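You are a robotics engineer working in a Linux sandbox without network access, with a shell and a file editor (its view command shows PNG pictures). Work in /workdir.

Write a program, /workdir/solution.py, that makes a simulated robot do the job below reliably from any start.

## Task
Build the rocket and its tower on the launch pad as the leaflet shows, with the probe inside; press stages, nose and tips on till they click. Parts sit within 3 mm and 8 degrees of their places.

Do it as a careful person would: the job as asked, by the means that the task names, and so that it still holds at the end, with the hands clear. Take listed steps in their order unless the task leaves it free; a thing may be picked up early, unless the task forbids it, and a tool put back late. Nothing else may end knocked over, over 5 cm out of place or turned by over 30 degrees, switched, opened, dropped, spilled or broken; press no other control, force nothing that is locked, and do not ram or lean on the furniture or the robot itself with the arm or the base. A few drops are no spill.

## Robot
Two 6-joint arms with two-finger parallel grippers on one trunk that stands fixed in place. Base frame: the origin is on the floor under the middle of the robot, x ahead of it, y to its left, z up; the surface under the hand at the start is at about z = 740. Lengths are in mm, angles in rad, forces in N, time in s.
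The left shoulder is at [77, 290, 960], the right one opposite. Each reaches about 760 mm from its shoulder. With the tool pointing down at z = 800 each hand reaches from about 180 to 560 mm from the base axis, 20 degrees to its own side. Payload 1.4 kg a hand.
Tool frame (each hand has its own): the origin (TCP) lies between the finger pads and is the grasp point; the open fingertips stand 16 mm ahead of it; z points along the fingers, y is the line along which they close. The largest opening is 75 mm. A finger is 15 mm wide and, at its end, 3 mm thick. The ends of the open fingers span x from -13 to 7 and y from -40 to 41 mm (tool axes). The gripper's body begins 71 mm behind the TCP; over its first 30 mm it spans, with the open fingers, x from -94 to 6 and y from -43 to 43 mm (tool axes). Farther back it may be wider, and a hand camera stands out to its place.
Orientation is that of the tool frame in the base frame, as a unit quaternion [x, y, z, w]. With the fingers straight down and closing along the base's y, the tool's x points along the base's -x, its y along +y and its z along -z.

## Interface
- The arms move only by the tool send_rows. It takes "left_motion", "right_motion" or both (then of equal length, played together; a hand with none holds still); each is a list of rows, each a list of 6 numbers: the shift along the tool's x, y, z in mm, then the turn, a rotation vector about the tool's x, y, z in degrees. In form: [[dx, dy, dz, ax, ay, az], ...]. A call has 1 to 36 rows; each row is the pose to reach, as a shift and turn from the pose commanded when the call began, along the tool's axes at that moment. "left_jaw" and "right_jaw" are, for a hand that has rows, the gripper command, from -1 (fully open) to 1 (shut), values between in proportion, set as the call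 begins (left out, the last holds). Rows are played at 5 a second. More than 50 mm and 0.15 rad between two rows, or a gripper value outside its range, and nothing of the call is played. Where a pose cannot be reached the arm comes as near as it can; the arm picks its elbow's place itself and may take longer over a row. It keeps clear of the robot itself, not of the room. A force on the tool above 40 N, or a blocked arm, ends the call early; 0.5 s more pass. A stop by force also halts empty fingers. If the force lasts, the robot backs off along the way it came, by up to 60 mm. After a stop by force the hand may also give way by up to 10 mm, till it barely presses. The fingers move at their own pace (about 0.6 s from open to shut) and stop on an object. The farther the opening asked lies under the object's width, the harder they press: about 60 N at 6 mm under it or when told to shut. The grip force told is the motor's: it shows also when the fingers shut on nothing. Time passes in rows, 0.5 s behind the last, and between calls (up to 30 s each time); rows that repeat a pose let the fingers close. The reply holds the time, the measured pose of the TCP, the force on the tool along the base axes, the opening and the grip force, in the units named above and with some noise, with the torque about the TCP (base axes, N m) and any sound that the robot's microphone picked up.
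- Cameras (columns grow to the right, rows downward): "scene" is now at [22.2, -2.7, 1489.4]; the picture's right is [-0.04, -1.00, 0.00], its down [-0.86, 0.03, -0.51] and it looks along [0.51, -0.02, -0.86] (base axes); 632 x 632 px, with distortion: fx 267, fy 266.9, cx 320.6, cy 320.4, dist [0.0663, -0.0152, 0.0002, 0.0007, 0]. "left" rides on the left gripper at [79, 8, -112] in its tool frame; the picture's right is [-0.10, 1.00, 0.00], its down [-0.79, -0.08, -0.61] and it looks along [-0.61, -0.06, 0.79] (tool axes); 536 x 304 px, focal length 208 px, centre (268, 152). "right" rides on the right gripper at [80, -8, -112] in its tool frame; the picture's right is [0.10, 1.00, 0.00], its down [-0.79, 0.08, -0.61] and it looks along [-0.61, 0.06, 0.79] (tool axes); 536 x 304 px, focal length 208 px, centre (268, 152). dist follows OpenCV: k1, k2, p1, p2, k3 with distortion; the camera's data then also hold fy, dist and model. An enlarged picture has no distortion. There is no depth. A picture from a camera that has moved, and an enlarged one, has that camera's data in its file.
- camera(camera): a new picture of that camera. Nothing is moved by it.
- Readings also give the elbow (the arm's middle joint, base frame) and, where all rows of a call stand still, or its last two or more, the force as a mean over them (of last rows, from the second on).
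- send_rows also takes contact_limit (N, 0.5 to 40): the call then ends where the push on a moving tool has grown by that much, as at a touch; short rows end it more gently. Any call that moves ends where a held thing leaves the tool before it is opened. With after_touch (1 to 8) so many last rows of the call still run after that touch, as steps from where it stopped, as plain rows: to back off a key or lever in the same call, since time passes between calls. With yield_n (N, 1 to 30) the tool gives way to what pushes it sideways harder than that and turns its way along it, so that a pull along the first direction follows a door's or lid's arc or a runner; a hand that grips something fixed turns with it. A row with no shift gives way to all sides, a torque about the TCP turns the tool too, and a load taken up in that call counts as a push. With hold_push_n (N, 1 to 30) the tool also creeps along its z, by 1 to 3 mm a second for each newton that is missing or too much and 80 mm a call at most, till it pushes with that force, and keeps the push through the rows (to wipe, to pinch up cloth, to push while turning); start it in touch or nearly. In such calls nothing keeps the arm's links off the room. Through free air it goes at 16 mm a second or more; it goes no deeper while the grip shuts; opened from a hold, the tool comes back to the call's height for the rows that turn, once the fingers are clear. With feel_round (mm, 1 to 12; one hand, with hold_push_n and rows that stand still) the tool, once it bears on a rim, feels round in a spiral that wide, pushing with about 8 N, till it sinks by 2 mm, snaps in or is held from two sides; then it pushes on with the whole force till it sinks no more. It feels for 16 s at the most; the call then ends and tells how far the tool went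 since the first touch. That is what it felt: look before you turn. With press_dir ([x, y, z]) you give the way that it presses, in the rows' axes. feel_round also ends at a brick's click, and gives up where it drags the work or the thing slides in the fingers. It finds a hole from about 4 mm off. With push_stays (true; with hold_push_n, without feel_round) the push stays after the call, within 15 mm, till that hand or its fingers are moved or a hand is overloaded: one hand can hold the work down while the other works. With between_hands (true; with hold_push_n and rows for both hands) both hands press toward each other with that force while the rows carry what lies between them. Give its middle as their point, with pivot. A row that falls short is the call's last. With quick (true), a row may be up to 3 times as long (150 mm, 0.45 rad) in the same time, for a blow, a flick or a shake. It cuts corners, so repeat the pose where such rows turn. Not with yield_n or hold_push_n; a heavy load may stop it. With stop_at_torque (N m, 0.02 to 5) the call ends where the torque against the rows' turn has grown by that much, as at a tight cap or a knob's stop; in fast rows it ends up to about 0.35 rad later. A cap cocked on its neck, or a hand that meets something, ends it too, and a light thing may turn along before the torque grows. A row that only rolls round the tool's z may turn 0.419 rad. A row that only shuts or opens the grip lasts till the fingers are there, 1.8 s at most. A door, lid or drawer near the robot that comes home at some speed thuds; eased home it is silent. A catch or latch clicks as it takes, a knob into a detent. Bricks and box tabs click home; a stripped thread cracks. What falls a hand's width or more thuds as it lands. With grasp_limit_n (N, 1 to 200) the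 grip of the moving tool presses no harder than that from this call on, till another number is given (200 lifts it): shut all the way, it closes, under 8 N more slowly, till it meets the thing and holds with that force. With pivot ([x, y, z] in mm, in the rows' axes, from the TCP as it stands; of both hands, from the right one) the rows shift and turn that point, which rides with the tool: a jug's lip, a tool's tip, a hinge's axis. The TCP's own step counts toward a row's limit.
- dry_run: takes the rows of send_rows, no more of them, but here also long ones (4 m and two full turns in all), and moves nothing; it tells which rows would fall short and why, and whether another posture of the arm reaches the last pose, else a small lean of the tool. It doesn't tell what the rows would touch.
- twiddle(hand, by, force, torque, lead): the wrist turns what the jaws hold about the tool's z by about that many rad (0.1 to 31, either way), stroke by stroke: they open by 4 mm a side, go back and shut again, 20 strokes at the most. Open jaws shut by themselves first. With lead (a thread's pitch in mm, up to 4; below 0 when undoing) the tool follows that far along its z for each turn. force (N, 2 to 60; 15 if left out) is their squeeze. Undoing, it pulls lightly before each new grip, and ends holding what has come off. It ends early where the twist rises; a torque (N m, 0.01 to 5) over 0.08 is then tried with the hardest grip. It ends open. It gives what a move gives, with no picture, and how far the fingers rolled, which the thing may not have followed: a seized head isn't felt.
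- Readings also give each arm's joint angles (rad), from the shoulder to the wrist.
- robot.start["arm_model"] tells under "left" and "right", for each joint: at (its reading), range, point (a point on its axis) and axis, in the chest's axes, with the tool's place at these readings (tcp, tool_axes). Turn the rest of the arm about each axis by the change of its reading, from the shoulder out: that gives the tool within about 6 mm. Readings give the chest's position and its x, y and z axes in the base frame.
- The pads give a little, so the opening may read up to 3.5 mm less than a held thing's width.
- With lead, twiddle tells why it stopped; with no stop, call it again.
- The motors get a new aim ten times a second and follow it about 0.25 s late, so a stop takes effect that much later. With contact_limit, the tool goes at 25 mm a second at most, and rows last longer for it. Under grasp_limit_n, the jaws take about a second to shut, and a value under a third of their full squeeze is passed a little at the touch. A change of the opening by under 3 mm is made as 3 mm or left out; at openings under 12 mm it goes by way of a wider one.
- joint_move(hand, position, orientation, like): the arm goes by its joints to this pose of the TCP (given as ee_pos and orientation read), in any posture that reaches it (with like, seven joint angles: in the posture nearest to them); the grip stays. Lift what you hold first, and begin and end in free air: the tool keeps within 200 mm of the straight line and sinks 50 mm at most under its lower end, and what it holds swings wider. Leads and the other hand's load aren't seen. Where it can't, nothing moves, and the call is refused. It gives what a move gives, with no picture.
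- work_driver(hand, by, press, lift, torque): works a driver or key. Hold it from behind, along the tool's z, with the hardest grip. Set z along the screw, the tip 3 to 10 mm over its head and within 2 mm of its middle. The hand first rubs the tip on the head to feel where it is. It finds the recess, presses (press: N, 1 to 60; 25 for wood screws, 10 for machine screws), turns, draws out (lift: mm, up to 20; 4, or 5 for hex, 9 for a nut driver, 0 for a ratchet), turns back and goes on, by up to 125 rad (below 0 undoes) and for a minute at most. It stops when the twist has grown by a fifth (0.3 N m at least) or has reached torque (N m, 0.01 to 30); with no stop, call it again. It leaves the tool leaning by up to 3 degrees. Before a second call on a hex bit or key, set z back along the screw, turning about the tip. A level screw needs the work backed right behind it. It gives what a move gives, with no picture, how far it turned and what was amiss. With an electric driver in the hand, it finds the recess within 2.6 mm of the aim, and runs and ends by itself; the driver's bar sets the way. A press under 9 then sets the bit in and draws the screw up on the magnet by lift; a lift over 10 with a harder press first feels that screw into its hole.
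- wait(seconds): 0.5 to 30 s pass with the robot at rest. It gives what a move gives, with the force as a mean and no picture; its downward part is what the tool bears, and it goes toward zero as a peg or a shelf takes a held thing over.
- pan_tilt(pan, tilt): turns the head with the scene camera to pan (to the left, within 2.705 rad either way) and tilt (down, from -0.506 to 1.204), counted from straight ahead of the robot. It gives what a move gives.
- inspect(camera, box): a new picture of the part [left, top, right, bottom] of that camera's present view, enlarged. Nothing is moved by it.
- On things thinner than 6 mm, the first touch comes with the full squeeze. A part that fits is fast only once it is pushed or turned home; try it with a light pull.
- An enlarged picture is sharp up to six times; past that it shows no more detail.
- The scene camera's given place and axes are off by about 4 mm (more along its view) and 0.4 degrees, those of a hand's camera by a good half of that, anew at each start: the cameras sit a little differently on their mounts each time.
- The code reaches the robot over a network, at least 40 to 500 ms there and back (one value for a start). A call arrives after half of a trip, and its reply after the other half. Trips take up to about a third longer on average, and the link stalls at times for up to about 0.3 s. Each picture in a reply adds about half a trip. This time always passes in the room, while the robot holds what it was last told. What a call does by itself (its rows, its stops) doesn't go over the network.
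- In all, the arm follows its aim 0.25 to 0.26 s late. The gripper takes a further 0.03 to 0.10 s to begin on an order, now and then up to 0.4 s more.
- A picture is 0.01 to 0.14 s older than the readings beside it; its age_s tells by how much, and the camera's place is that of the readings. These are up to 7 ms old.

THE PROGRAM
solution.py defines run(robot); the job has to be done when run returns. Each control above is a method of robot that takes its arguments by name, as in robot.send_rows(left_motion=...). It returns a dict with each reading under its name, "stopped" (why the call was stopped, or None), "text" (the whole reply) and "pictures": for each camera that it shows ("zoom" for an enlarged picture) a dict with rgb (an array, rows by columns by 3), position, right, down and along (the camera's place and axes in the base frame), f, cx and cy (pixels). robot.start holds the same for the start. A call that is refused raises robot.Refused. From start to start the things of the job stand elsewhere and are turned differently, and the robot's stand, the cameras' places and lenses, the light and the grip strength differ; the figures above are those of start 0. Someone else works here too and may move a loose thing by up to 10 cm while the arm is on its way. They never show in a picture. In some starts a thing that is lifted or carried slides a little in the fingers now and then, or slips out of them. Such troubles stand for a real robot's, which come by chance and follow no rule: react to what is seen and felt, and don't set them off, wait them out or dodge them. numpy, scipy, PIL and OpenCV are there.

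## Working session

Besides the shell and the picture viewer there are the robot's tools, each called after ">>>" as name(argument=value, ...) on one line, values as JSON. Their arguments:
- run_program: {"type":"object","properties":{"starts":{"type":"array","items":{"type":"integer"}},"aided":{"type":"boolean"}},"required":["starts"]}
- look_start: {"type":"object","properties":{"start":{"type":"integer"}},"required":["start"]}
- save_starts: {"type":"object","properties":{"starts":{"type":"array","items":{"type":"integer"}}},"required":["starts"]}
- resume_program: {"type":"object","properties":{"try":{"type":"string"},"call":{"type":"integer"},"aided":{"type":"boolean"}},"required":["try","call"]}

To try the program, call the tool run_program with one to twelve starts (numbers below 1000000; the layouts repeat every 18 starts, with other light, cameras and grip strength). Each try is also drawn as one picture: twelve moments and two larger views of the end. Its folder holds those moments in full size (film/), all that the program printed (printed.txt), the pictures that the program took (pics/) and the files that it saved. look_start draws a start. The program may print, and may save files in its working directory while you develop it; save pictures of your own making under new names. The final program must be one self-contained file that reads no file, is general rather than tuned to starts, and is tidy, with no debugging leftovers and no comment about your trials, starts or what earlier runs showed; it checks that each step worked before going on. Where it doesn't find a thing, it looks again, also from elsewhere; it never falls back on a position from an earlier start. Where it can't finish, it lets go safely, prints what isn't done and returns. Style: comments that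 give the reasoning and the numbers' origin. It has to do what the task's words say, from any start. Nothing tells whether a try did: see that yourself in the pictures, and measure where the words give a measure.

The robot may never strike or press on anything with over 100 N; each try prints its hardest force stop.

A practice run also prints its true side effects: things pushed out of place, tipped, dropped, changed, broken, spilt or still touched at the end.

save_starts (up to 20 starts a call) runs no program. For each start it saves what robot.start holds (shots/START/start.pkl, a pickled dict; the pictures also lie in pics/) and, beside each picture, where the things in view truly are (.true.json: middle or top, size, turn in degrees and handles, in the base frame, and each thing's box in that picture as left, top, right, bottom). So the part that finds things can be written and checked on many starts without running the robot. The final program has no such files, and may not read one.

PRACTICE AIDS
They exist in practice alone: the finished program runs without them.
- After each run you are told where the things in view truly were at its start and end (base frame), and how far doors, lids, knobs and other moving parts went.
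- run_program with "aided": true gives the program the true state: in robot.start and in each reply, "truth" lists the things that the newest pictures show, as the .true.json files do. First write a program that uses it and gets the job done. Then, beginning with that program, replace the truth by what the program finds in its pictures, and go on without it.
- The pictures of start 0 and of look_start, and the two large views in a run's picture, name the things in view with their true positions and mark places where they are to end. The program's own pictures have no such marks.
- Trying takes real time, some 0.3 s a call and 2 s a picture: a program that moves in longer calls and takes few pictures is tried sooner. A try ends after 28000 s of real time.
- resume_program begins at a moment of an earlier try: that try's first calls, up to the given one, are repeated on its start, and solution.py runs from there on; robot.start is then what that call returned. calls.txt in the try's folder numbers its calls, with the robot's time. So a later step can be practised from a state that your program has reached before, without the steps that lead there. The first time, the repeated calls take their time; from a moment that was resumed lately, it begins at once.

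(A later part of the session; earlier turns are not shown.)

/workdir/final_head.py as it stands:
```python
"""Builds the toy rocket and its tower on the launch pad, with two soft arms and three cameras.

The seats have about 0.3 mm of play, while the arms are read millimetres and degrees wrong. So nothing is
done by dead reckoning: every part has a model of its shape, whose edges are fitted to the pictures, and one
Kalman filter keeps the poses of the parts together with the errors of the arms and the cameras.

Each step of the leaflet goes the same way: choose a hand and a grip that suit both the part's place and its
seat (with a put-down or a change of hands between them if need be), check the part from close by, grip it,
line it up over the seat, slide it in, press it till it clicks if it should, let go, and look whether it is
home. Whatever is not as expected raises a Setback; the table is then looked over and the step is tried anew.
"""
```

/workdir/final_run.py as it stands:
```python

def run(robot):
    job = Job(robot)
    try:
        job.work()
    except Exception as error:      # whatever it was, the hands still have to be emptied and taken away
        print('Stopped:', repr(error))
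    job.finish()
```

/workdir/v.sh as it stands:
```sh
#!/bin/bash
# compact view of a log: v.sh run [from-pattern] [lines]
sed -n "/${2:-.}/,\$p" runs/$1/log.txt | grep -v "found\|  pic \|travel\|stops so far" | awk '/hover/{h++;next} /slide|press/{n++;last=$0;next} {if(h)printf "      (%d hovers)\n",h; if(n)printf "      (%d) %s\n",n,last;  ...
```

View /workdir/runs/046_start0/film.png

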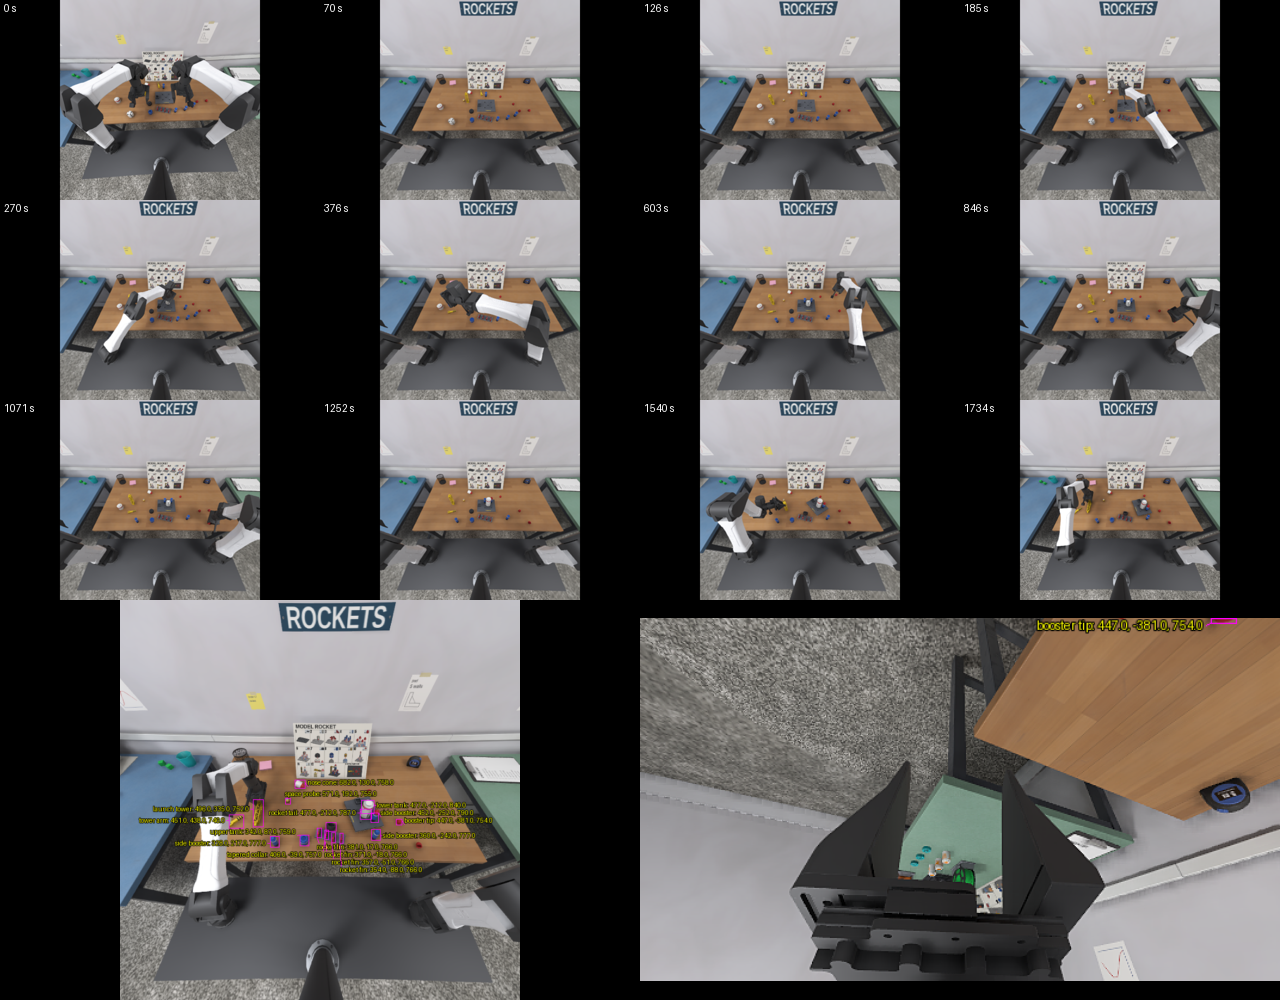

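```bash
cd /workdir; n=$(grep -n "slid in the" runs/046_start7/log.txt | head -1 | cut -d: -f1); sed -n "$((n-34)),$((n+30))p" runs/046_start7/log.txt | grep -v "orient\|travel\|hover" | cut -c1-150 | sed 's/  */ /g' | grep -v "pic [0-9]* padd" | head -44; grep "== step" runs/046_start7/log.txt | sed -n 5,22p | cut -c1-110
```

```text
 lifted True [ 0. 0.17 0.66 -0.18 -0.19 -0.24] 22.6
== step 6 deliver booster right cost 13.48 lean 0 at [ 425. -288. 760.] table short 0.0 t 541 call 163
 pic 43 rackk:71/0.95/0.3 finn:25/0.98/0.1 finn:15/0.99/0.1 finn:12/0.85/0.1 finn:18/1.00/0.2 boosr:90/0.99/0.2 tipp:26/1.00/0.1 towem:240/0.91/0
 pic err booster [-5.09 -6.09 -0.39] tilt 89.33 89
 pic 44 boosr:243/0.91/0.8
 pic err booster [-4.69 -6.18 -0.47] tilt 89.19 89
 put down [-0.26 -0.94 -1.07 1.99 -5.2 2.88] [-1.0, -0.1, 4.0]
 pic 45 boosr:283/0.98/0.8
 pic err booster [-5.2 -4.9 -0.01] tilt 90.01 90
== step 6 pick booster right cost 6.6 lean 45 at [ 413. -304. 759.] seat short 0 t 573 call 173
 pic err tower arm [-6.08 -6.72 0.23] tilt 0.0 0
 pic 47 boosr:180/0.89/0.5
 pic err booster [-5.3 -5.05 0.09] tilt 90.01 90
 pic 48 boosr:137/0.85/0.4
 pic err booster [-5.3 -5.06 0.09] tilt 90.0 90
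 centred after 2 [-0.6 0.14 0.08 1.04 0.72 0.41]
 gripped 22.9
 pic 49 boosr:133/0.69/0.5
 pic err booster [-5.02 -4.12 0.44] tilt 89.78 90
 lifted True [-0.05 -0.06 -0.05 0.27 -0.06 0.28] 22.9
== step 6 deliver booster right cost 4.34 lean -44 at [ 442. -113. 816.] seat short 0 t 586 call 183
 pic err booster [-3.34 -4.05 -1.05] tilt 0.51 0
 slid booster 0.65 0.95 [ 6.72 2.03 0.16 -2.32 7.79 0.35]
 pic err booster [-4.22 -0.51 -0.87] tilt 6.91 0
!! SETBACK the booster has slid in the fingers
== recover []
 pic err booster [-3.88 -0.45 -0.21] tilt 6.81 0
== step 6 deliver booster right cost 3.54 lean -37 at [ 442. -113. 816.] seat short 0 t 608 call 190
 pic err booster [-3.94 -0.33 -1.33] tilt 0.71 7
 pic err booster [-4.07 -0.24 -1.2 ] tilt 0.74 7
 pic err booster [-4.2 -0.74 -2.14] tilt 1.1 7
 pic err booster [-4.85 -0.2 -1.71] tilt 1.49 7
== step 5 pick booster right cost 0.22 lean 23 at [ 446. -252.  804.] seat short 0 t 381 call 100
== step 5 deliver booster right cost 0.15 lean 22 at [440. -43. 818.] seat short 0 t 398 call 109
== step 6 pick booster right cost 15.25 lean 0 at [457. -74. 773.] table short 0.0 t 505 call 153
== step 6 deliver booster right cost 13.48 lean 0 at [ 425. -288.  760.] table short 0.0 t 541 call 163
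== step 6 pick booster right cost 6.6 lean 45 at [ 413. -304.  759.] seat short 0 t 573 call 173
== step 6 deliver booster right cost 4.34 lean -44 at [ 442. -113.  816.] seat short 0 t 586 call 183
== step 6 deliver booster right cost 3.54 lean -37 at [ 442. -113.  816.] seat short 0 t 608 call 190
== step 6 deliver booster right cost 4.31 lean -44 at [ 442. -113.  815.] seat short 0 t 723 call 245
== step 6 deliver booster right cost 3.62 lean -38 at [ 442. -113.  816.] seat short 0 t 761 call 265
== step 6 deliver booster right cost 4.32 lean -44 at [ 442. -113.  814.] seat short 0 t 841 call 308
== step 6 deliver booster right cost 3.49 lean -37 at [ 442. -113.  816.] seat short 0 t 852 call 314
== step 6 deliver booster right cost 4.33 lean -44 at [ 442. -113.  815.] seat short 0 t 952 call 367
== step 6 deliver booster right cost 3.56 lean -38 at [ 442. -113.  816.] seat short 0 t 980 call 386
== step 6 deliver booster right cost 4.32 lean -44 at [ 442. -113.  815.] seat short 0 t 1060 call 432
== step 6 deliver booster right cost 3.5 lean -38 at [ 442. -113.  816.] seat short 0 t 1092 call 453
== step 6 deliver booster right cost 4.34 lean -44 at [ 442. -113.  814.] seat short 0 t 1154 call 493
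== step 6 deliver booster right cost 3.58 lean -38 at [ 442. -114.  816.] seat short 0 t 1172 call 505
== step 6 deliver booster right cost 4.33 lean -44 at [ 442. -113.  814.] seat short 0 t 1227 call 538
```

```bash
cd /workdir; W=140 ./v.sh 046_start0 "DROP tower" 36 | grep -v "centred\|(.*hovers"; echo; W=120 ./v.sh 046_start2 "DROP tip" 200 | grep "== step\|SETB\|FAIL" | sed -n 1,46p | cut -c9-100 | awk 'NR<12||NR>30'
```

```text
== DROP tower [546.28 278.87 958.72] call 694
 !! heard: thud
!! SETBACK DROP tower
== recover []
!! SETBACK the tower is not in the hand
== recover ['tower']
== step 18 pick tower arm left cost 15.26 lean -7 at [441. 277. 760.] table short 0.0 t 1839 call 709
== step 18 deliver tower arm left cost 9.44 lean -8 at [462. 427. 761.] table short 0.0 t 1860 call 717
 !! heard: thud
 put down [ 0.07 -0.19 0.02 1.06 -0.61 -0.29] [-1.5, -0.4, 1.7]
== step 18 pick tower left cost 6.05 lean -8 at [437. 304. 761.] seat short 0 t 1878 call 726
 slid tower 0.08 0.69 [-11.46 -0.01 0.37 -0.83 7.16 -4.63]
== step 18 pick tower left cost 5.49 lean -15 at [406. 315. 761.] seat short 0 t 1883 call 729
== step 18 deliver tower left cost 3.22 lean 76 at [509. 31. 841.] seat short 0 t 1894 call 738
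!! SETBACK the tower does not come over its seat
== recover []
== step 18 deliver tower left cost 7.23 lean 76 at [509. 31. 841.] seat short 0 t 1983 call 764
!! SETBACK the left arm did not get where it was sent
== recover []
== step 18 deliver tower left cost 11.19 lean 75 at [509. 31. 841.] seat short 0 t 2006 call 773
 slid tower 0.75 0.91 [ 0.33 0.41 -0.03 -0.64 0.54 1.83]
!! SETBACK the left arm did not get where it was sent
== recover []
== step 18 deliver tower left cost 9.44 lean 76 at [ 483. -254. 826.] table short 0.0 t 2031 call 783
!! SETBACK the left arm did not get where it was sent
== recover []
== step 18 deliver tower left cost 9.54 lean 76 at [542. 324. 826.] table short 0.0 t 2050 call 791
!! SETBACK the left arm did not get where it was sent
== recover []
== step 18 deliver tower left cost 9.63 lean 76 at [542. 315. 826.] table short 0.0 t 2069 call 799
!! SETBACK the left arm did not get where it was sent
== recover []

CK DROP tip
CK the tip is not in the hand
9 pick tip right cost 4.48 lean 38 at [ 586. -287. 761.] seat short 0 t 746 call 279
9 deliver tip right cost 3.84 lean 37 at [584. 10. 840.] seat short 0 t 761 call 289
10 pick tip right cost 3.52 lean 30 at [ 408. -399. 761.] seat short 0 t 891 call 328
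10 deliver tip right cost 3.16 lean 29 at [587. -55. 840.] seat short 0 t 905 call 337
CK DROP tip
CK the tip is not in the hand
10 pick tip right cost 25.91 lean 4 at [ 410. -371. 760.] table short 0.0 t 940 call 353
10 deliver tip right cost 24.47 lean 2 at [ 471. -418. 761.] table short 0.0 t 962 call 363
10 pick tip right cost 26.56 lean 7 at [ 473. -420. 760.] table short 0.0 t 988 call 372
10 pick tip right cost 27.15 lean -1 at [ 445. -419. 760.] table short 0.0 t 1523 call 567
D 10 tip
13 pick lower tank left cost 3.32 lean 38 at [571. 251. 779.] seat short 0 t 1580 call 593
13 deliver lower tank left cost 3.19 lean 37 at [551. -19. 852.] seat short 0 t 1599 call 60
14 pick collar left cost 4.19 lean 38 at [365. 358. 761.] seat short 0 t 1682 call 627
14 deliver collar left cost 3.24 lean 37 at [553. -15. 879.] seat short 0 t 1699 call 635
CK DROP collar
CK the collar is not in the hand
14 pick collar left cost 4.32 lean 37 at [332. 363. 761.] seat short 0 t 1728 call 652
14 deliver collar left cost 3.18 lean 37 at [553. -14. 879.] seat short 0 t 1745 call 662
15 pick upper tank right cost 3.14 lean 38 at [367. 170. 762.] seat short 0 t 1837 call 688
15 deliver upper tank right cost 2.74 lean 37 at [551. -20. 903.] seat short 0 t 1862 call 7
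16 pick probe left cost 1.94 lean 45 at [561. 377. 767.] seat short 0 t 1937 call 731
16 deliver probe left cost 1.48 lean 45 at [551. -16. 937.] seat short 0 t 1954 call 742
CK DROP probe
CK the probe is not in the hand
```

```bash
cd /workdir; ls; wc -l src/*.py; cat mkfinal.sh; cat mk2.sh; cat mkh.sh; ls runs | tail -30
```

```text
__pycache__
bak
body.py
body_drop.py
body_h.py
boxfit.py
bundle.py
dev.py
dims.py
ed.py
exp1.py
exp2.py
exp3.py
exp4.py
exp5.py
exp6.py
final_head.py
final_run.py
hooks.py
kin.py
kin_test.py
lib.py
m.py
mk.sh
mk2.sh
mkfinal.sh
mkh.sh
mont.py
pics
plot.py
pv.py
replay.py
resume.sh
resumeh.sh
runs
sc.py
shots
solution.py
src
start0
t1.py
t10.py
t11.py
t2.py
t20.py
t21.py
t22.py
t23.py
t24.py
t25.py
t26.py
t27.py
t28.py
t29.py
t3.py
t30.py
t31.py
t32.py
t33.py
t34.py
t35.py
t36.py
t37.py
t38.py
t39.py
t4.py
t40.py
t41.py
t5.py
t6.py
t7.py
t8.py
t9.py
tiles
tj.py
tmp
tools.py
tr.py
truth.py
turnfit.py
v.sh
    78 src/p0_head.py
   168 src/p1_shapes.py
   120 src/p2_kinematics.py
   162 src/p3_edges.py
   216 src/p4_parts.py
   179 src/p5_belief.py
   318 src/p6_arm.py
   259 src/p7_plan.py
   229 src/p8_find.py
   308 src/p8b_scene.py
   717 src/p9_job.py
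  2754 total
#!/bin/bash
cd /workdir
python3 - <<'P'
import glob,re
parts=[open('final_head.py').read()]+[open(f).read() for f in sorted(glob.glob('src/p*.py'))]+[open('final_run.py').read()]
parts=['\n'.join(l for l in p.split('\n') if not l.endswith('# dev')).strip('\n') for p in parts]
s=parts[0]+'\n\n'+'\n\n\n'.join(parts[1:])+'\n'
s=re.sub(r'(?<=\n)\n{3,}','\n\n',s)
s=re.sub(r'\n\n\n(?=    )','\n\n',s)
assert 'DEV' not in s
open('solution.py','w').write(s)
P
python3 -m py_compile solution.py; wc solution.py
#!/bin/bash
cd /workdir; cat src/p*.py hooks.py $1 > solution.py; python3 -m py_compile solution.py
#!/bin/bash
# mkh.sh SEED "{step:drops,...}"
cd /workdir; (cat body_h.py; echo "SEED=$1;DO=$2") > tmp/body_h.py; ./mk2.sh tmp/body_h.py
044_start84
044_start85
044_start90
044_start91
044_start92
044_start93
044_start94
044_start95
044_start96
044_start97
044_start98
044_start99
045_start100
045_start101
045_start102
045_start103
045_start104
045_start105
045_start106
045_start107
045_start108
045_start109
045_start110
045_start111
046_start0
046_start2
046_start4
046_start6
046_start7
046_start9
```

```bash
cd /workdir; cat src/p7_plan.py
```

```text
# ---------------------------------------------------------------------------
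# Planning: which hand, which grip, and where to put a part down if one grip cannot do it all.
# Everything stands on the table, so a hand that is clear at a pose is clear straight above it too.
# ---------------------------------------------------------------------------

FINGER_GAP = 5.0        # mm of air on each side of a part that the open fingers need at the least
STAND_BACK = 70.0       # mm from a hand-over at which a hand is clear of the other
MOVE_COST = 6.0         # an extra put-down counts as much as a tight and stretched grip
# Safety margins (mm) grow from the fingertips, whose place is known best, toward the arm.
HAND_MARGINS = np.r_[np.tile(0.8 + 0.04 * (16 - FINGER_BALLS[:, 2]), 2), np.full(len(HAND_BALLS), 5.0)]
BALL_GROUPS = [HAND_MARGINS < 1.4, (HAND_MARGINS >= 1.4) & (HAND_MARGINS < 5), HAND_MARGINS >= 5]


# Columns round the robot's crossbar, mast and arm mounts that it keeps its hands out of, mapped with dry_run.
OWN_FRAME = np.array([(0, 0, 0, 166, 480, 0, 860), (0, 0, 0, 0, 0, 61, 1600)]
                     + [(65, y, 0, 0, 0, 65, 1005) for y in (-300, 300)], float)
FRAME_BALLS = np.r_[HAND_BALLS, [(0, y, z, 10) for y in (-20, 20) for z in (8, -40)]]


def frame_air(arm, q):
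    """Air between the robot's frame and the hand as the robot reckons it, less the 10 mm that an aim runs ahead."""
    tools = arm.base @ forward(q)
    centres = FRAME_BALLS[:, :3] @ tools[:, :3, :3].transpose(0, 2, 1) + tools[:, None, :3, 3]
    return (distances(centres, OWN_FRAME) - FRAME_BALLS[:, 3]).min(1) - 10


def clearances(centres, radii, room):
    """Air (n, m) round balls (n, m, 3): over the table and from the columns near them."""
    air = centres[..., 2] - TABLE_Z
    if len(centres):
        low, high = centres.min((0, 1)), centres.max((0, 1))
        reach = room[:, 3:6].sum(1)[:, None] + radii.max() + 30
        near = room[((room[:, :2] > low[:2] - reach) & (room[:, :2] < high[:2] + reach)).all(1)
                    & (room[:, 6] > (centres[..., 2] - radii).min() - 30)]
        for k in range(0, len(centres), 64):
            air[k:k + 64] = np.minimum(air[k:k + 64], distances(centres[k:k + 64], near))
    return air - radii


def arm_balls(arm, q):
    """Centres (n, m, 3) and radii of the balls that fill an arm and its hand at n joints."""
    tools = arm.shoulder.world() @ forward(q + arm.errors[0])
    centres, radii = zip(hand_balls(tools, arm.opening), link_balls(arm.base, q))
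    return np.concatenate(centres, 1), np.concatenate(radii)


def arm_columns(arm, q):
    """Columns that hold an arm at the joints q: the other one may pass beside it or over it."""
    (centres,), radii = arm_balls(arm, q[None])
    return np.c_[centres[:, :2], np.zeros((len(radii), 3)), radii, centres[:, 2] + radii]


def posture_cost(q):
    """Rises toward the joints' ends, where a correction or a push has no room."""
    room = np.minimum(q - Q_MIN, Q_MAX - q) - [0.05, 0.05, 0.03, 0.05, 0.06, 0.08]
    cost = (np.exp(-np.maximum(room, 0) / [0.1, 0.1, 0.22, 0.12, 0.15, 0.1]) * [2, 2, 4, 3, 3, 2]).sum(-1)
    # The elbow's last 20 degrees add only 8 mm of reach, and there the readings are least true.
    cost += 12 * np.exp(-np.maximum(room[..., 2], 0) / 0.11) + 0.4 * q[..., 4] ** 2
    return np.where((room > 0).all(-1), cost, np.inf)


def strain(q, points):
    """The robot ends a call when a joint lags by about 10 degrees. This passes 1 where a push of
    28 N (a usual click) straight down at `points`, in the arm's frame, would bring one that far."""
    frames = joint_frames(q)
    axes = np.stack([frames[:, k, :3, axis] for k, axis in enumerate(AXES)], 1)
    torques = np.cross(axes, points - frames[:, :6, :3, 3])[..., 2] * 28 / 1000
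    return ((torques / STIFFNESS / (10 * DEG)) ** 4).sum(1)


def hand_cost(tools, openings, room):
    centres, radii = hand_balls(tools, openings)
    air = clearances(centres, radii + HAND_MARGINS, room)
    least = np.array([air[:, group].min(1) for group in BALL_GROUPS])
    return np.where((least > 0).all(0), (2.5 * np.exp(-np.maximum(least, 0) / [[2], [3], [8]])).sum(0), np.inf)


class Router:
    """Weighs the ways of handling one part. `grips` are tool poses in its frame; if a hand holds it,
    that hold is the last of them. `troubles` are the (arm, tool pose) at which something has gone wrong."""

    def __init__(self, arms, kind, troubles=(), held=None):
        self.arms, self.kind, self.troubles = arms, kind, troubles
        self.grips, self.widths, self.sound = kind.grips, kind.widths, kind.sound
        if held is not None:
            # A hold that is there already is not given up for a millimetre less air at its release.
            self.grips = np.r_[self.grips, [inverse(held.T)]]
            self.widths, self.sound = np.r_[self.widths, held.parent.opening - 2], np.r_[self.sound, held.parent.sound]

    def costs(self, T, room, rise, pressed):
        """For the part at T: the cost (arm, grip) of holding it there and up to `rise` mm higher,
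        and which of its like turns gives that cost."""
        tools = T @ self.kind.alike[:, None] @ self.grips
        lean = np.arctan2(-tools[..., 2, 0], -tools[..., 2, 2])
        level = np.abs(tools[..., 2, 1])
        # The hand's camera sees a part and what is under it best at a lean of about 25 degrees.
        base = ((lean - 25 * DEG) / (35 * DEG)) ** 2 + 8 * level + 3 * ~self.sound
        possible = (level < 0.7) & (lean > -55 * DEG) & (lean < 101 * DEG)
        openings = np.broadcast_to(self.widths, base.shape)[possible] + 2 * FINGER_GAP
        tools = tools[possible]
        # The crossbar hides a part that lies close under it from a camera behind the fingers.
        sight = tools[:, None, :3] @ np.array([(60, 0, -84, 1), (40, 0, -56, 1)])[..., None]
        base[possible] += 3 * np.exp(-distances(sight[..., 0], OWN_FRAME[:1]).min(1) / 6)
        costs = np.full((len(self.arms),) + base.shape, np.inf)
        for cost, arm in zip(costs, self.arms):
            q = arm.joints_for(tools)
            with np.errstate(invalid='ignore'):
                c = base[possible] + np.maximum(posture_cost(q),
                                                0.7 * posture_cost(arm.joints_for(shift(0, 0, rise) @ tools)))
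                if pressed:
                    c += np.fmin(strain(q, apply(inverse(arm.base), T[:3, 3])), 8)
            for trouble in (T for other, T in self.troubles if other is arm):
                c += 4 * np.exp(-(((tools - trouble)[:, :3] / [0.35, 0.35, 0.35, 30]) ** 2).sum((1, 2)))
            ok = np.isfinite(c)
            if ok.any():
                c[ok] += hand_cost(tools[ok], openings[ok], room)
                ok = np.isfinite(c)
            if ok.any():
                air = np.minimum(clearances(*link_balls(arm.base, q[ok]), room).min(1) - 12, frame_air(arm, q[ok]))
                c[ok] += np.where(air > 0, 2 * np.exp(-np.maximum(air, 0) / 8), np.inf)
            cost[possible] = c
        return costs.min(1), costs.argmin(1)

    def station(self, T, room, rise=None, shorts=(0.0,), pressed=False):
        rise = rise or 0.5 * self.kind.height + 25
        found = [self.costs(shift(0, 0, short) @ T, room, rise - short, pressed) for short in shorts]
        costs = np.array([cost + short / 8 for (cost, _), short in zip(found, shorts)])
        best = costs.argmin(0)
        return Station(T, costs.min(0), np.choose(best, [turn for _, turn in found]), np.array(shorts)[best], False)

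    def seat(self, T, room):
        station = self.station(T, room, self.kind.depth + 10, (0, 6, 12, 18) if self.kind is FIN else (0,), self.kind.clicks)
        return station._replace(cost=np.where(self.sound, station.cost, np.inf), seat=True)

    def hand(self, arm):
        cost = np.full((len(self.arms), len(self.grips)), np.inf)
        cost[self.arms.index(arm), -1] = 0
        return Station(None, cost, None, None, False)

    def between(self, spots, room, lying):
        """Stations at the freest of the spots before each arm and between the arms, at all turns;
        with the part lying too, if it does so now."""
        air = np.minimum(distances(spots, room), 110)
        air[air < self.kind.shape.radius * 0.5 + 25] = -np.inf
        stations = []
        for y in 3 * (0, 280, -280):
            merit = air - 0.2 * np.linalg.norm(spots[:, :2] - (400, y), axis=1)
            if np.isfinite(merit.max()):
                spot = spots[merit.argmax()]
                air[np.linalg.norm(spots - spot, axis=1) < 100] = -np.inf
                for rest in [np.eye(4)] + lying:
                    stations += [self.station(on_table(*spot[:2], yaw * DEG) @ rest, room)
                                 for yaw in range(0, 360 // len(self.kind.alike) if rest[2, 2] > 0.99 else 360, 15)]
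        return [station for station in stations if np.isfinite(station.cost.min())]


# A pose at which a part may be taken or left. For each arm and grip it has a cost, the like turn of the
# part that this needs, and how far short of the pose it is let go where the fingers cannot follow (a fin).
Station = collections.namedtuple('Station', 'T cost turn short seat')


def best_move(start, end):
    cost = start.cost + end.cost
    return cost.min(), np.unravel_index(cost.argmin(), cost.shape)


def best_detour(start, end, stations):
    """The cost of the cheapest way by one or two of the stations, and the first of them."""
    if not stations:
        return np.inf, None
    costs = np.array([s.cost.ravel() for s in stations])
    onward = (costs + end.cost.ravel()).min(1)
    onward = np.minimum(onward, [((costs + c).min(1) + onward).min() + MOVE_COST for c in costs])
    total = (costs + start.cost.ravel()).min(1) + MOVE_COST + onward
    return total.min(), stations[total.argmin()]


def second_grips(kind, G, opening):
    """The cost of each grip for a second hand, while the first has the grip G and room to open by 15 mm.
    Those count that come from above, and so can stand the part on the table."""
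    fit = kind.sound & (kind.grips[:, 2, 2] < -0.49)
    (first,), first_radii = hand_balls(G[None], opening + 15)
    air = np.inf
    for back in (0, 25):
        centres, radii = hand_balls(kind.grips[fit] @ shift(0, 0, -back), kind.widths[fit] + 20)
        air = np.minimum(air, (np.linalg.norm(centres[:, :, None] - first, axis=-1) - radii[:, None] - first_radii).min((1, 2)))
    costs = np.full(len(fit), np.inf)
    costs[fit] = np.where(air > 5, 20 * np.exp(-air / 6), np.inf)
    return costs


def meeting(giver, taker, G, room, rng):
    """The pose for the part in one hand at which the other best takes it with the grip G; None if there is none.
    Before and after, each hand stands back along its fingers, and has a free way up from there."""
    places = np.c_[rng.uniform((330, -120, TABLE_Z + 130), (480, 120, TABLE_Z + 280), (20000, 3))]
    poses = np.array([pose(R, place) for R, place in zip(Rotation.random(len(places), rng).as_matrix(), places)])
    joints = np.array([[arm.joints_for(poses @ grip @ shift(0, 0, -back)) for back in (0, STAND_BACK)]
                       for arm, grip in ((giver, inverse(giver.held.T)), (taker, G))])
    with np.errstate(invalid='ignore'):
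        costs = posture_cost(joints).max(1).sum(0)
    for k in np.argsort(costs)[:np.isfinite(costs).sum()]:
        (give, gone), (take, ready) = joints[:, :, k]
        if all(frame_air(arm, q[None]) > 10 and clearances(*arm_balls(arm, q[None]), room).min() > 30
               and clearances(*arm_balls(arm, q[None]), arm_columns(other, other_q)).min() > 15
               for arm, q, other, other_q in ((taker, ready, giver, give), (giver, gone, taker, take))):
            return poses[k]


def climb(q):
    """Joints on a way up from q in steps of 20 mm: straight up, and toward the shoulder where the arm is too short."""
    T = forward(q)
    inward, back, way = -unit(T[:2, 3]), 0, [q]
    elbow = np.clip(q[2], Q_MIN[2], -60 * DEG)      # a straighter one gains 6 mm, and follows badly
    for up in range(20, 260, 20):
        while not (higher := backward(shift(*inward * back, up) @ T))[2] > elbow + up / 1000 and back < 300:
            back += 5
        if np.isfinite(higher).all():
            way.append(np.clip(higher, Q_MIN, Q_MAX))
    return np.array(way)


def travel_path(arm, goal, room, load):
    """A way from where the arm is up, across and down to the joints `goal`, and the pace (mm a row)
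    that the air along it allows. `load` are balls in the tool frame."""
    widened = room + [0, 0, 0, 0, 0, 80, 0]     # a thing may have been moved since it was last seen

    def survey(q):
        """The air at each of some joints, and a cost for it. A fast tool strays by centimetres."""
        tools = arm.shoulder.world() @ forward(q + arm.errors[0])
        carried = load[:, :3] @ tools[:, :3, :3].transpose(0, 2, 1) + tools[:, None, :3, 3], load[:, 3]
        centres, radii = zip(arm_balls(arm, q), carried)
        centres, radii = np.concatenate(centres, 1), np.concatenate(radii)
        air = np.minimum(clearances(centres, radii, room).min(1), frame_air(arm, q) + 10)
        unsafe = clearances(centres[:, ::4], radii[::4], widened).min(1) < 10
        return air, np.maximum(35 - air, 0) ** 2 / 15 + 200 * (air < 3) + 4 * unsafe

    def across(a, b):
        return np.linspace(a, b, int(np.abs(b - a) @ [500, 500, 400, 250, 180, 130] / 25) + 3)[1:-1]

    def effort(a, b):
        return np.abs(b - a) @ [30, 30, 30, 12, 9, 6]

    def climbing(way):
        """Going straight up or down is safe however little air there is."""
        places = forward(way)[:, :2, 3]
        return np.cumsum(2 + np.clip(np.linalg.norm(places - places[0], axis=1) / 10, 0.05, 1) * survey(way)[1])

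    ups, downs = climb(arm.q), climb(goal)
    leave, arrive = climbing(ups), climbing(downs)
    best = np.inf, None
    for bound, i, j in sorted((leave[i] + arrive[j] + effort(a, b), i, j)
                              for i, a in enumerate(ups) for j, b in enumerate(downs) if i % 2 == j % 2 == 0):
        if bound < best[0]:
            middle = np.vstack([ups[i], across(ups[i], downs[j]), downs[j]])
            total = bound + survey(middle)[1].sum()
            if total < best[0]:
                best = total, np.vstack([ups[1:i], middle, downs[:j][::-1]])
    DEV.log('    travel', len(best[1]), survey(best[1])[0].round()[::2].astype(int))  # dev
    return best[1], np.clip(0.8 * survey(best[1])[0], 8, 45)
```

```bash
cd /workdir; sed -n 1,380p src/p9_job.py
```

```text
# ---------------------------------------------------------------------------
# Fitting a part into its seat
# ---------------------------------------------------------------------------

IN_HAND = spread((0.7, 1.5, 0.7), 1.0)          # just after the grip, along the tool's axes
IN_SEAT = spread((0.5, 0.5, 1.0), (0.25, 0.25, 0.4))    # the seats have about 0.3 mm of play
SWAY = spread((2.5, 2.5, 0.5), 0.2)     # the tower is loose in its socket, and leans toward its arm by up to 5 degrees
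DROOP = spread((0.5, 4, 0.5), 0.2)     # and the arm is loose on the tower's post: it hangs by about 4 degrees
HOME = 1.5      # mm over its place up to which a part counts as seated: half of what the task allows


class Fitting:
    """Brings the part in a hand to `place` in the frame of `host`, or to `short` mm over it."""

    def __init__(self, scene, arm, host, place, short):
        self.scene, self.arm, self.host, self.place, self.short = scene, arm, host, place, short
        self.body, self.kind = arm.held, arm.held.kind
        self.foot = np.array([3.0 if self.kind is FIN else 0, 0, 0])    # the middle of what enters the seat
        self.clicks, self.hold = arm.clicks, arm.held.T
        self.both_cameras = self.kind is TOWER_ARM      # the hand sees it end-on, the head from the side

    def seat(self):
        return self.host.world() @ self.place

    def tool_at(self, height):
        return self.seat() @ shift(0, 0, height) @ inverse(self.body.T)

    def offset(self):
        return apply(inverse(self.seat()) @ self.body.world(), self.foot) - self.foot

    def level(self):
        return self.offset()[2]

    def entered(self):
        """Within 7 mm sideways a part that misses its seat stands on it, within 15 mm one that goes on a stud.
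        A tip grips its stud from 2 mm down, and gets no farther till it is pressed."""
        level, aside = (self.kind.depth - 1, 15) if self.kind.clicks else (0.7 * self.kind.depth, 7)
        return self.level() < level and np.linalg.norm(self.offset()[:2]) < aside

    def look(self):
        """Measures the part and the seat in one picture: what is wrong with the arm then drops out."""
        scene, arm = self.scene, self.arm
        scene.check_hold(arm)
        below = apply(self.seat(), self.kind.shape.corners - [0, 0, 25])
        points = np.vstack([scene.outline(self.body), below[below[:, 2] > TABLE_Z]])
        self.body.loosen(0.1 * IN_HAND, inverse(self.body.T) @ shift(*PINCH))
        if self.both_cameras:
            scene.compare(scene.head_picture(points), scene.head, self.body)
        return self.body in scene.compare(scene.picture(arm, points), arm.camera, self.body)

    def check_grip(self):
        """With the part slid in the fingers, the hand may not fit in beside the seat any more."""
        if np.linalg.norm(twist_of(shift(*-PINCH) @ self.body.T @ inverse(self.hold) @ shift(*PINCH)) / spread(5, 3)) > 1:
            raise Mishap(f'the {self.kind.name} has slid in the fingers')

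    def note(self, what):  # dev
        DEV.log('   ', what, self.offset(), twist_of(inverse(self.seat()) @ self.body.world())[:3] / DEG, 'F', DEV.force(self.arm))  # dev

    def unsettle_host(self):
        if self.host.kind is TOWER:
            self.scene.right_tower(self.host)
        for body in self.host.line()[:-1]:
            body.loosen(0.4 * IN_SEAT)

    def approach(self):
        self.unsettle_host()
        self.host.doubts = 0
        self.scene.travel(self.arm, climb(self.arm.joints_above(self.tool_at(self.kind.depth), 2))[:2][-1])
        self.scene.look_round(self.arm)
        if not self.look():
            self.arm.sound = False
            raise Setback(f'the {self.kind.name} does not show in the hand')
        if self.host.doubts > 1:
            raise Mishap(f'the {self.host.kind.name} is not as it was left')
        self.check_grip()

    def align(self, aside):
        """Hovers 5 mm over the seat, such that the shoulder alone can lower the part onto it, `aside` of its
        middle: one joint moves far more truly than six. Gives the shoulder's turn for that."""
        arm, depth = self.arm, self.kind.depth
        arm.line_to(shift(*aside) @ self.tool_at(depth + 6), 8.0)
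        looked = False
        for k in range(18):
            miss, J = arm.miss(shift(*aside) @ self.tool_at(depth), apply(self.body.T, self.foot))
            gap, drop = -miss[5], J[:, 1] / -J[5, 1]
            # The chamfers take in about 1 mm; what the joints cannot do at once is asked for less and less.
            allowed = spread((1.0, 1.0, 30 if self.kind.round else 1.2), 0.45) * (1 + 0.08 * k)
            weigh = (np.eye(6) + np.outer(drop, np.eye(6)[5])) / allowed[:, None]
            weigh[5, 5] = 1 / 4
            DEV.log('    hover', ((miss - gap * drop) / spread(1, 1))[:5], gap, looked)  # dev
            if gap < 1.5:
                arm.follow([arm.q + np.eye(6)[1] * (5 - gap) / J[5, 1]], 4.0)
                looked = False
            elif k > 0 and not arm.nudge(miss - 5 * drop, J, weigh):
                looked = False
            elif looked and k > 0:
                break
            else:
                self.look()
                looked = True
        self.check_grip()
        if np.linalg.norm((miss - gap * drop)[3:]) > 4:
            raise Setback(f'the {self.kind.name} does not come over its seat')
        return (max(gap, 0) + 3) / -J[5, 1]

    def push(self, q, force, jab=False):
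        return self.arm.push(q, -force * self.seat()[:3, 2], apply(self.body.T, self.foot), jab)

    def joints_toward(self, height):
        """The joints for another level, with the part left where the seat has guided it sideways. But a
        booster leans away under a push, so a tip is kept over its place."""
        now = self.arm.world() if self.kind is TIP else self.tool_at(self.level())
        change = self.arm.joints_for(self.tool_at(height)) - self.arm.joints_for(now)
        return self.arm.q + np.nan_to_num(change)

    def slide(self, forces):
        """Pushes the part down 6 mm at a time, with the next force whenever it has stuck."""
        forces = list(forces)
        while forces and (level := self.level()) > self.short + 0.7:
            self.push(self.joints_toward(max(level - 6, self.short - 1)), forces[0])
            self.note('slide %d' % forces[0])  # dev
            if level - self.level() < 1.5:
                forces.pop(0)
        self.push(self.arm.q, 1.5)
        self.arm.loosen(0.15 * DEG)
        if self.host.kind is TOWER:
            self.host.loosen(0.5 * SWAY)
        self.look()
        self.note('slid')  # dev

    def lifts_host(self):
        """A tip that has gripped its stud after all takes the booster up with it. That is then put back."""
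        seated = self.host.T
        self.host.loosen(JOLTED)
        self.scene.look_at(self.arm, self.host)
        lifted = self.host.T[2, 3] > seated[2, 3] + 3
        DEV.log('    lifts host', lifted, self.host.T[:3, 3] - seated[:3, 3])  # dev
        self.host.put(self.host.parent, seated, IN_SEAT)
        if lifted:
            self.arm.line_to(self.tool_at(self.kind.depth - 4), 4.0, free=False)
        return lifted

    def enter(self):
        """The hand's camera judges distance least well. So later tries begin a little farther or nearer,
        and the head looks on too."""
        away = unit((self.seat() - self.arm.camera.world())[:3, 3] * [1, 1, 0])
        for k, aside in enumerate((0, 0, 1.3, -1.3, 2.6, -2.6)):
            turn = self.align(aside * away)
            self.arm.follow([self.arm.q + np.eye(6)[1] * turn], 4.0, free=False)
            self.note('landed')  # dev
            if self.kind.round:
                self.place = self.place @ rot(2, yaw_of(inverse(self.seat()) @ self.body.world()))
            self.slide((4, 6, 8, 11))
            if self.kind.clicks and (k == 3 or self.kind is TIP) and not self.entered():
                self.slide((16, 22))
            if self.entered() or self.arm.clicks > self.clicks:
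                return
            self.body.loosen(0.5 * IN_HAND, inverse(self.body.T) @ shift(*PINCH))
            self.arm.line_to(shift(0, 0, 7) @ self.arm.world(), 8.0)
            if self.kind is TIP and self.lifts_host():
                return
            self.unsettle_host()
            self.both_cameras = True
            self.look()
        self.arm.line_to(self.tool_at(self.kind.depth + 15))
        self.arm.sound = False
        raise Setback(f'the {self.kind.name} does not go in')

    def press(self, regripped):
        """Ever harder till the click. A stretched arm counts as blocked once it has pushed with about 28 N
        for 0.4 s: what is needed beyond that is given in short jabs. A hand that lies nearly level is
        blocked by half as much: it only sets the part on, to be taken again from above."""
        arm, q, blocked = self.arm, self.joints_toward(-1), False
        most = 28 / strain(arm.q[None], apply(inverse(arm.base), self.seat()[:3, 3]))[0] ** 0.25
        for force in (12, 16, 20, 24, 28, 33, 38, 43) if regripped or most > 18 else (0.75 * most,):
            if arm.clicks == self.clicks:
                blocked |= not self.push(q, force, jab=blocked)
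                self.note('press %d' % force)  # dev
        self.push(arm.q, 1.5)
        arm.loosen(0.2 * DEG)

    def run(self):
        scene, arm, body = self.scene, self.arm, self.body
        try:
            if not (regripped := self.entered()):
                self.approach()
                self.enter()
            if self.kind.clicks:
                self.press(regripped)
            elif self.level() > self.short + HOME:
                self.slide((8, 12, 16))
        finally:
            body.clicked |= arm.clicks > self.clicks
        # What is let go short of its place may slide on.
        level = 0 if body.clicked else max(self.level(), 0)
        self.push(arm.q, 0)
        body.put(self.host, self.place @ shift(0, 0, level / 3), spread((1, 1, 2), (0.6, 0.6, 1.5 + level / 2)))
        if body.kind is TOWER_ARM:
            # Its hub is loose on the post, and its weight tips it by 4 degrees about the hub's edge.
            body.T = body.T @ shift(11, 0, 0) @ rot(1, 3 * DEG) @ shift(-11, 0, 0)
            self.host.loosen(SWAY)
        scene.release(arm)
        self.note('left')  # dev


# ---------------------------------------------------------------------------
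# The job
# ---------------------------------------------------------------------------

FLAT_KINDS = FIN, TOWER_ARM     # once these have fallen over, one hand alone cannot stand them up
Route = collections.namedtuple('Route', 'cost body arm grip width sound target turn short')


class Job(Scene):
    MOVES_A_STEP = 24       # picks, put-downs and setbacks after which a step is given up

    def __init__(self, robot):
        super().__init__(robot)
        self.placed = [None] * len(STEPS)
        self.pad.built = True
        self.troubles, self.attempt = [], None
        self.moves = collections.Counter()

    # -- the leaflet --

    def open_steps(self):
        return [step for step, body in enumerate(self.placed) if not (body and body.built)]

    def host(self, step):
        return self.pad if STEPS[step][1] is None else self.placed[STEPS[step][1]]

    def goal(self, step):
        _, below, place = STEPS[step]
        return (self.pad.world() if below is None else self.goal(below)) @ place

    def right_tower(self, tower):
        """Without its arm, the tower stands about upright again."""
        tower.put(self.pad, STEPS[self.placed.index(tower)][2], 0.5 * SWAY)

    def loose(self):
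        return [body for body in self.bodies() if not body.built and body.kind is not RACK]

    def room_at(self, step, body):
        """The room when a step has come: earlier parts are in their places then, and gone from the table."""
        to_do = self.open_steps()
        gone = {STEPS[k][0] for k in to_do if k < step} - {STEPS[step][0]}
        others = [b for b in self.bodies() if b is not body and b.kind not in gone and not (b.built and b.parent)]
        return np.vstack([b.kind.room(b.world()) for b in others] + [self.clutter]
                         + [kind.room(self.goal(k)) for k, (kind, _, _) in enumerate(STEPS) if k < step or k not in to_do])

    # -- choosing --

    def route(self, body, step, detours=True):
        """The next leg on the cheapest way of a body to its seat in a step."""
        kind, room, later = body.kind, self.room(body), self.room_at(step, body)
        held, upright = isinstance(body.parent, Arm), body.world()[2, 2] > 0.97
        router = Router(self.arms, kind, self.troubles, body if held else None)
        start = router.hand(body.parent) if held else router.station(body.world(), room)
        target = end = router.seat(self.goal(step), later)
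        now = step == self.open_steps()[0]
        cost = best_move(start, end)[0] if now else np.inf
        if detours and cost > 2 * MOVE_COST and np.isfinite(start.cost.min()):
            lying = [] if upright or kind in FLAT_KINDS else [min(kind.rests[1:], key=lambda rest: abs(rest - body.world())[2, 2])]
            stations = router.between(self.spots, np.vstack([room, later]), lying)
            if kind is TOWER_ARM and now:
                # On the tower but turned wrongly, it can be taken flatter than from the table.
                turned = [router.seat(end.T @ Q, room) for Q in QUARTERS[1:]]
                stations += [station._replace(cost=station.cost + MOVE_COST) for station in turned]
            around, first = best_detour(start, end, stations)
            if around < cost:
                cost, target = around, first
            if np.isinf(cost) and kind in FLAT_KINDS and not held and not upright:
                handing = [second_grips(kind, G, width).min() if usable else np.inf
                           for G, width, usable in zip(kind.grips, kind.widths, np.isfinite(start.cost).any(0))]
                target = start._replace(cost=np.add(handing, 3 * MOVE_COST))
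                cost = best_move(start, target)[0]
        i, g = best_move(start, target)[1]
        grip = router.grips[g] if held else kind.alike[start.turn[i, g]] @ router.grips[g]
        return Route(cost, body, self.arms[i], grip, router.widths[g], router.sound[g], target,
                     kind.alike[target.turn[i, g]], target.short[i, g])

    def last_step_for(self, body):
        return [step for step in self.open_steps() if STEPS[step][0] is body.kind][-1]

    def graspable(self, body, room):
        return np.isfinite(Router(self.arms, body.kind).station(body.world(), room).cost.min())

    def make_way(self, body, depth=2):
        """A route that takes off a neighbour which keeps the hand from a body, or else a neighbour of that;
        None if there is none."""
        if not depth or self.graspable(body, self.room(body)):
            return None
        near = sorted(self.loose(), key=lambda other: np.linalg.norm((self.middle(other) - self.middle(body))[:2, 3]))
        in_the_way = [other for other in near[1:7] if other.kind is not body.kind and self.graspable(body, self.room(body, other))]
        for other in in_the_way:
            if np.isfinite((route := self.route(other, self.last_step_for(other))).cost):
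                return route
        return next(filter(None, (self.make_way(other, depth - 1) for other in in_the_way)), None)

    def choose(self, step):
        """First comes any part that the growing rocket would put out of reach, then the part of this step."""
        for body in self.loose():
            if body.kind not in (FIN, STEPS[step][0]):
                later = self.last_step_for(body)
                if not self.graspable(body, self.room_at(later, body)):
                    route = self.route(body, later)
                    if route := route if np.isfinite(route.cost) else self.make_way(body):
                        return route
        options = [body for body in self.loose() if body.kind is STEPS[step][0]]
        # One that is in this seat already is finished first; next comes one that has fallen, before it is built in.
        options = ([body for body in options if self.in_seat(body, step)]
                   or [body for body in options if body.world()[2, 2] < 0.7 and self.graspable(body, self.room(body))]
                   or options)
        routes = [self.route(body, step, detours=False) for body in options]
        if min((route.cost for route in routes), default=0) > 2 * MOVE_COST:
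            routes = [self.route(body, step) for body in options]
        routes = [route for route in routes if np.isfinite(route.cost)] or filter(None, map(self.make_way, options))
        return min(routes, key=lambda route: route.cost, default=None)

    def in_seat(self, body, step, level=None):
        """Is it in this step's seat, and not over `level` mm short of home (or else: at all entered)?"""
        seat = self.host(step).world() @ STEPS[step][2]
        off = inverse(seat) @ body.kind.nearest(body.world(), seat)
        return (np.linalg.norm(off[:2, 3]) < 3 and off[2, 3] < (level or body.kind.depth - 1)
                and np.linalg.norm(twist_of(off)[:3]) < 8 * DEG)

    def accept(self, step):
        """Ticks a step off if its part has been seen at home, having clicked where it should. One that
        will go no farther in try after try may be nearly the task's 3 mm short."""
        level = min(HOME + 0.15 * self.moves[step], 2.8)
        for body in self.loose():
            if (body.kind is STEPS[step][0] and body.parent is self.host(step) and not body.doubts
                    and body.clicked >= body.kind.clicks and self.in_seat(body, step, level)):
                body.relabel(inverse(body.T) @ body.kind.nearest(body.T, STEPS[step][2]))
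                body.settle(STEPS[step][2], IN_SEAT * (1, 1, 10 if body.kind.round else 1, 1, 1, 1))
                body.built, self.placed[step] = True, body
                return True
        return False

    # -- handling --

    def opening(self, tool, width, body):
        """As wide round a part as the neighbours allow, up to 13 mm a side."""
        room = self.room(body)
        gap = next((gap for gap in (13, 10, 7.5, 6) if np.isfinite(hand_cost(tool[None], width + 2 * gap + 2, room)[0])),
                   FINGER_GAP - 0.5)
        return min(width + 2 * gap, FULL_OPENING)

    def over(self, tool, body):
        """How far the tool has to rise for the fingertips to be over a body."""
        return self.outline(body)[:, 2].max() - apply(tool, PINCH)[2] + 10

    def check_hold(self, arm):
        """Shut on nothing, the fingers read about 0; the thinnest part, a fin, reads 3 mm. After
        a slip they may have caught the part's top where it landed."""
        body = arm.held
        if body and (arm.slipped or arm.opening < 1.5):
            self.lose(arm)
            raise Mishap(f'the {body.kind.name} is not in the hand')
        if body and abs(arm.opening - arm.width) > 2.5:
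            arm.sound = False

    def lose(self, arm):
        body, arm.held, arm.slipped = arm.held, None, False
        self.rest(body, body.world(), ON_TABLE)
        body.lost = body.fallen = True
        arm.grip(arm.width + 2 * FINGER_GAP)

    def centre(self, arm, body, G):
        """Brings the open fingers to the grip G on a body, to within 1.5 to 3 mm and 2 to 3 degrees."""
        axes = (body.world() @ G)[:3, :3].T
        weigh = np.zeros((7, 6))
        weigh[:3, :3], weigh[3:6, 3:], weigh[6, 5] = axes / (np.c_[2, 3, 2].T * DEG), axes / np.c_[3, 1.5, 3].T, 1 / 1.5
        for k in range(6):
            miss, J = arm.miss(body.world() @ G, PINCH)
            if arm.nudge(miss, J, weigh / (1 + 0.1 * k)):
                break
        DEV.log('  centred after', k, miss / spread(1, 1))  # dev

    def grasp(self, arm, body, G, width, sound):
```

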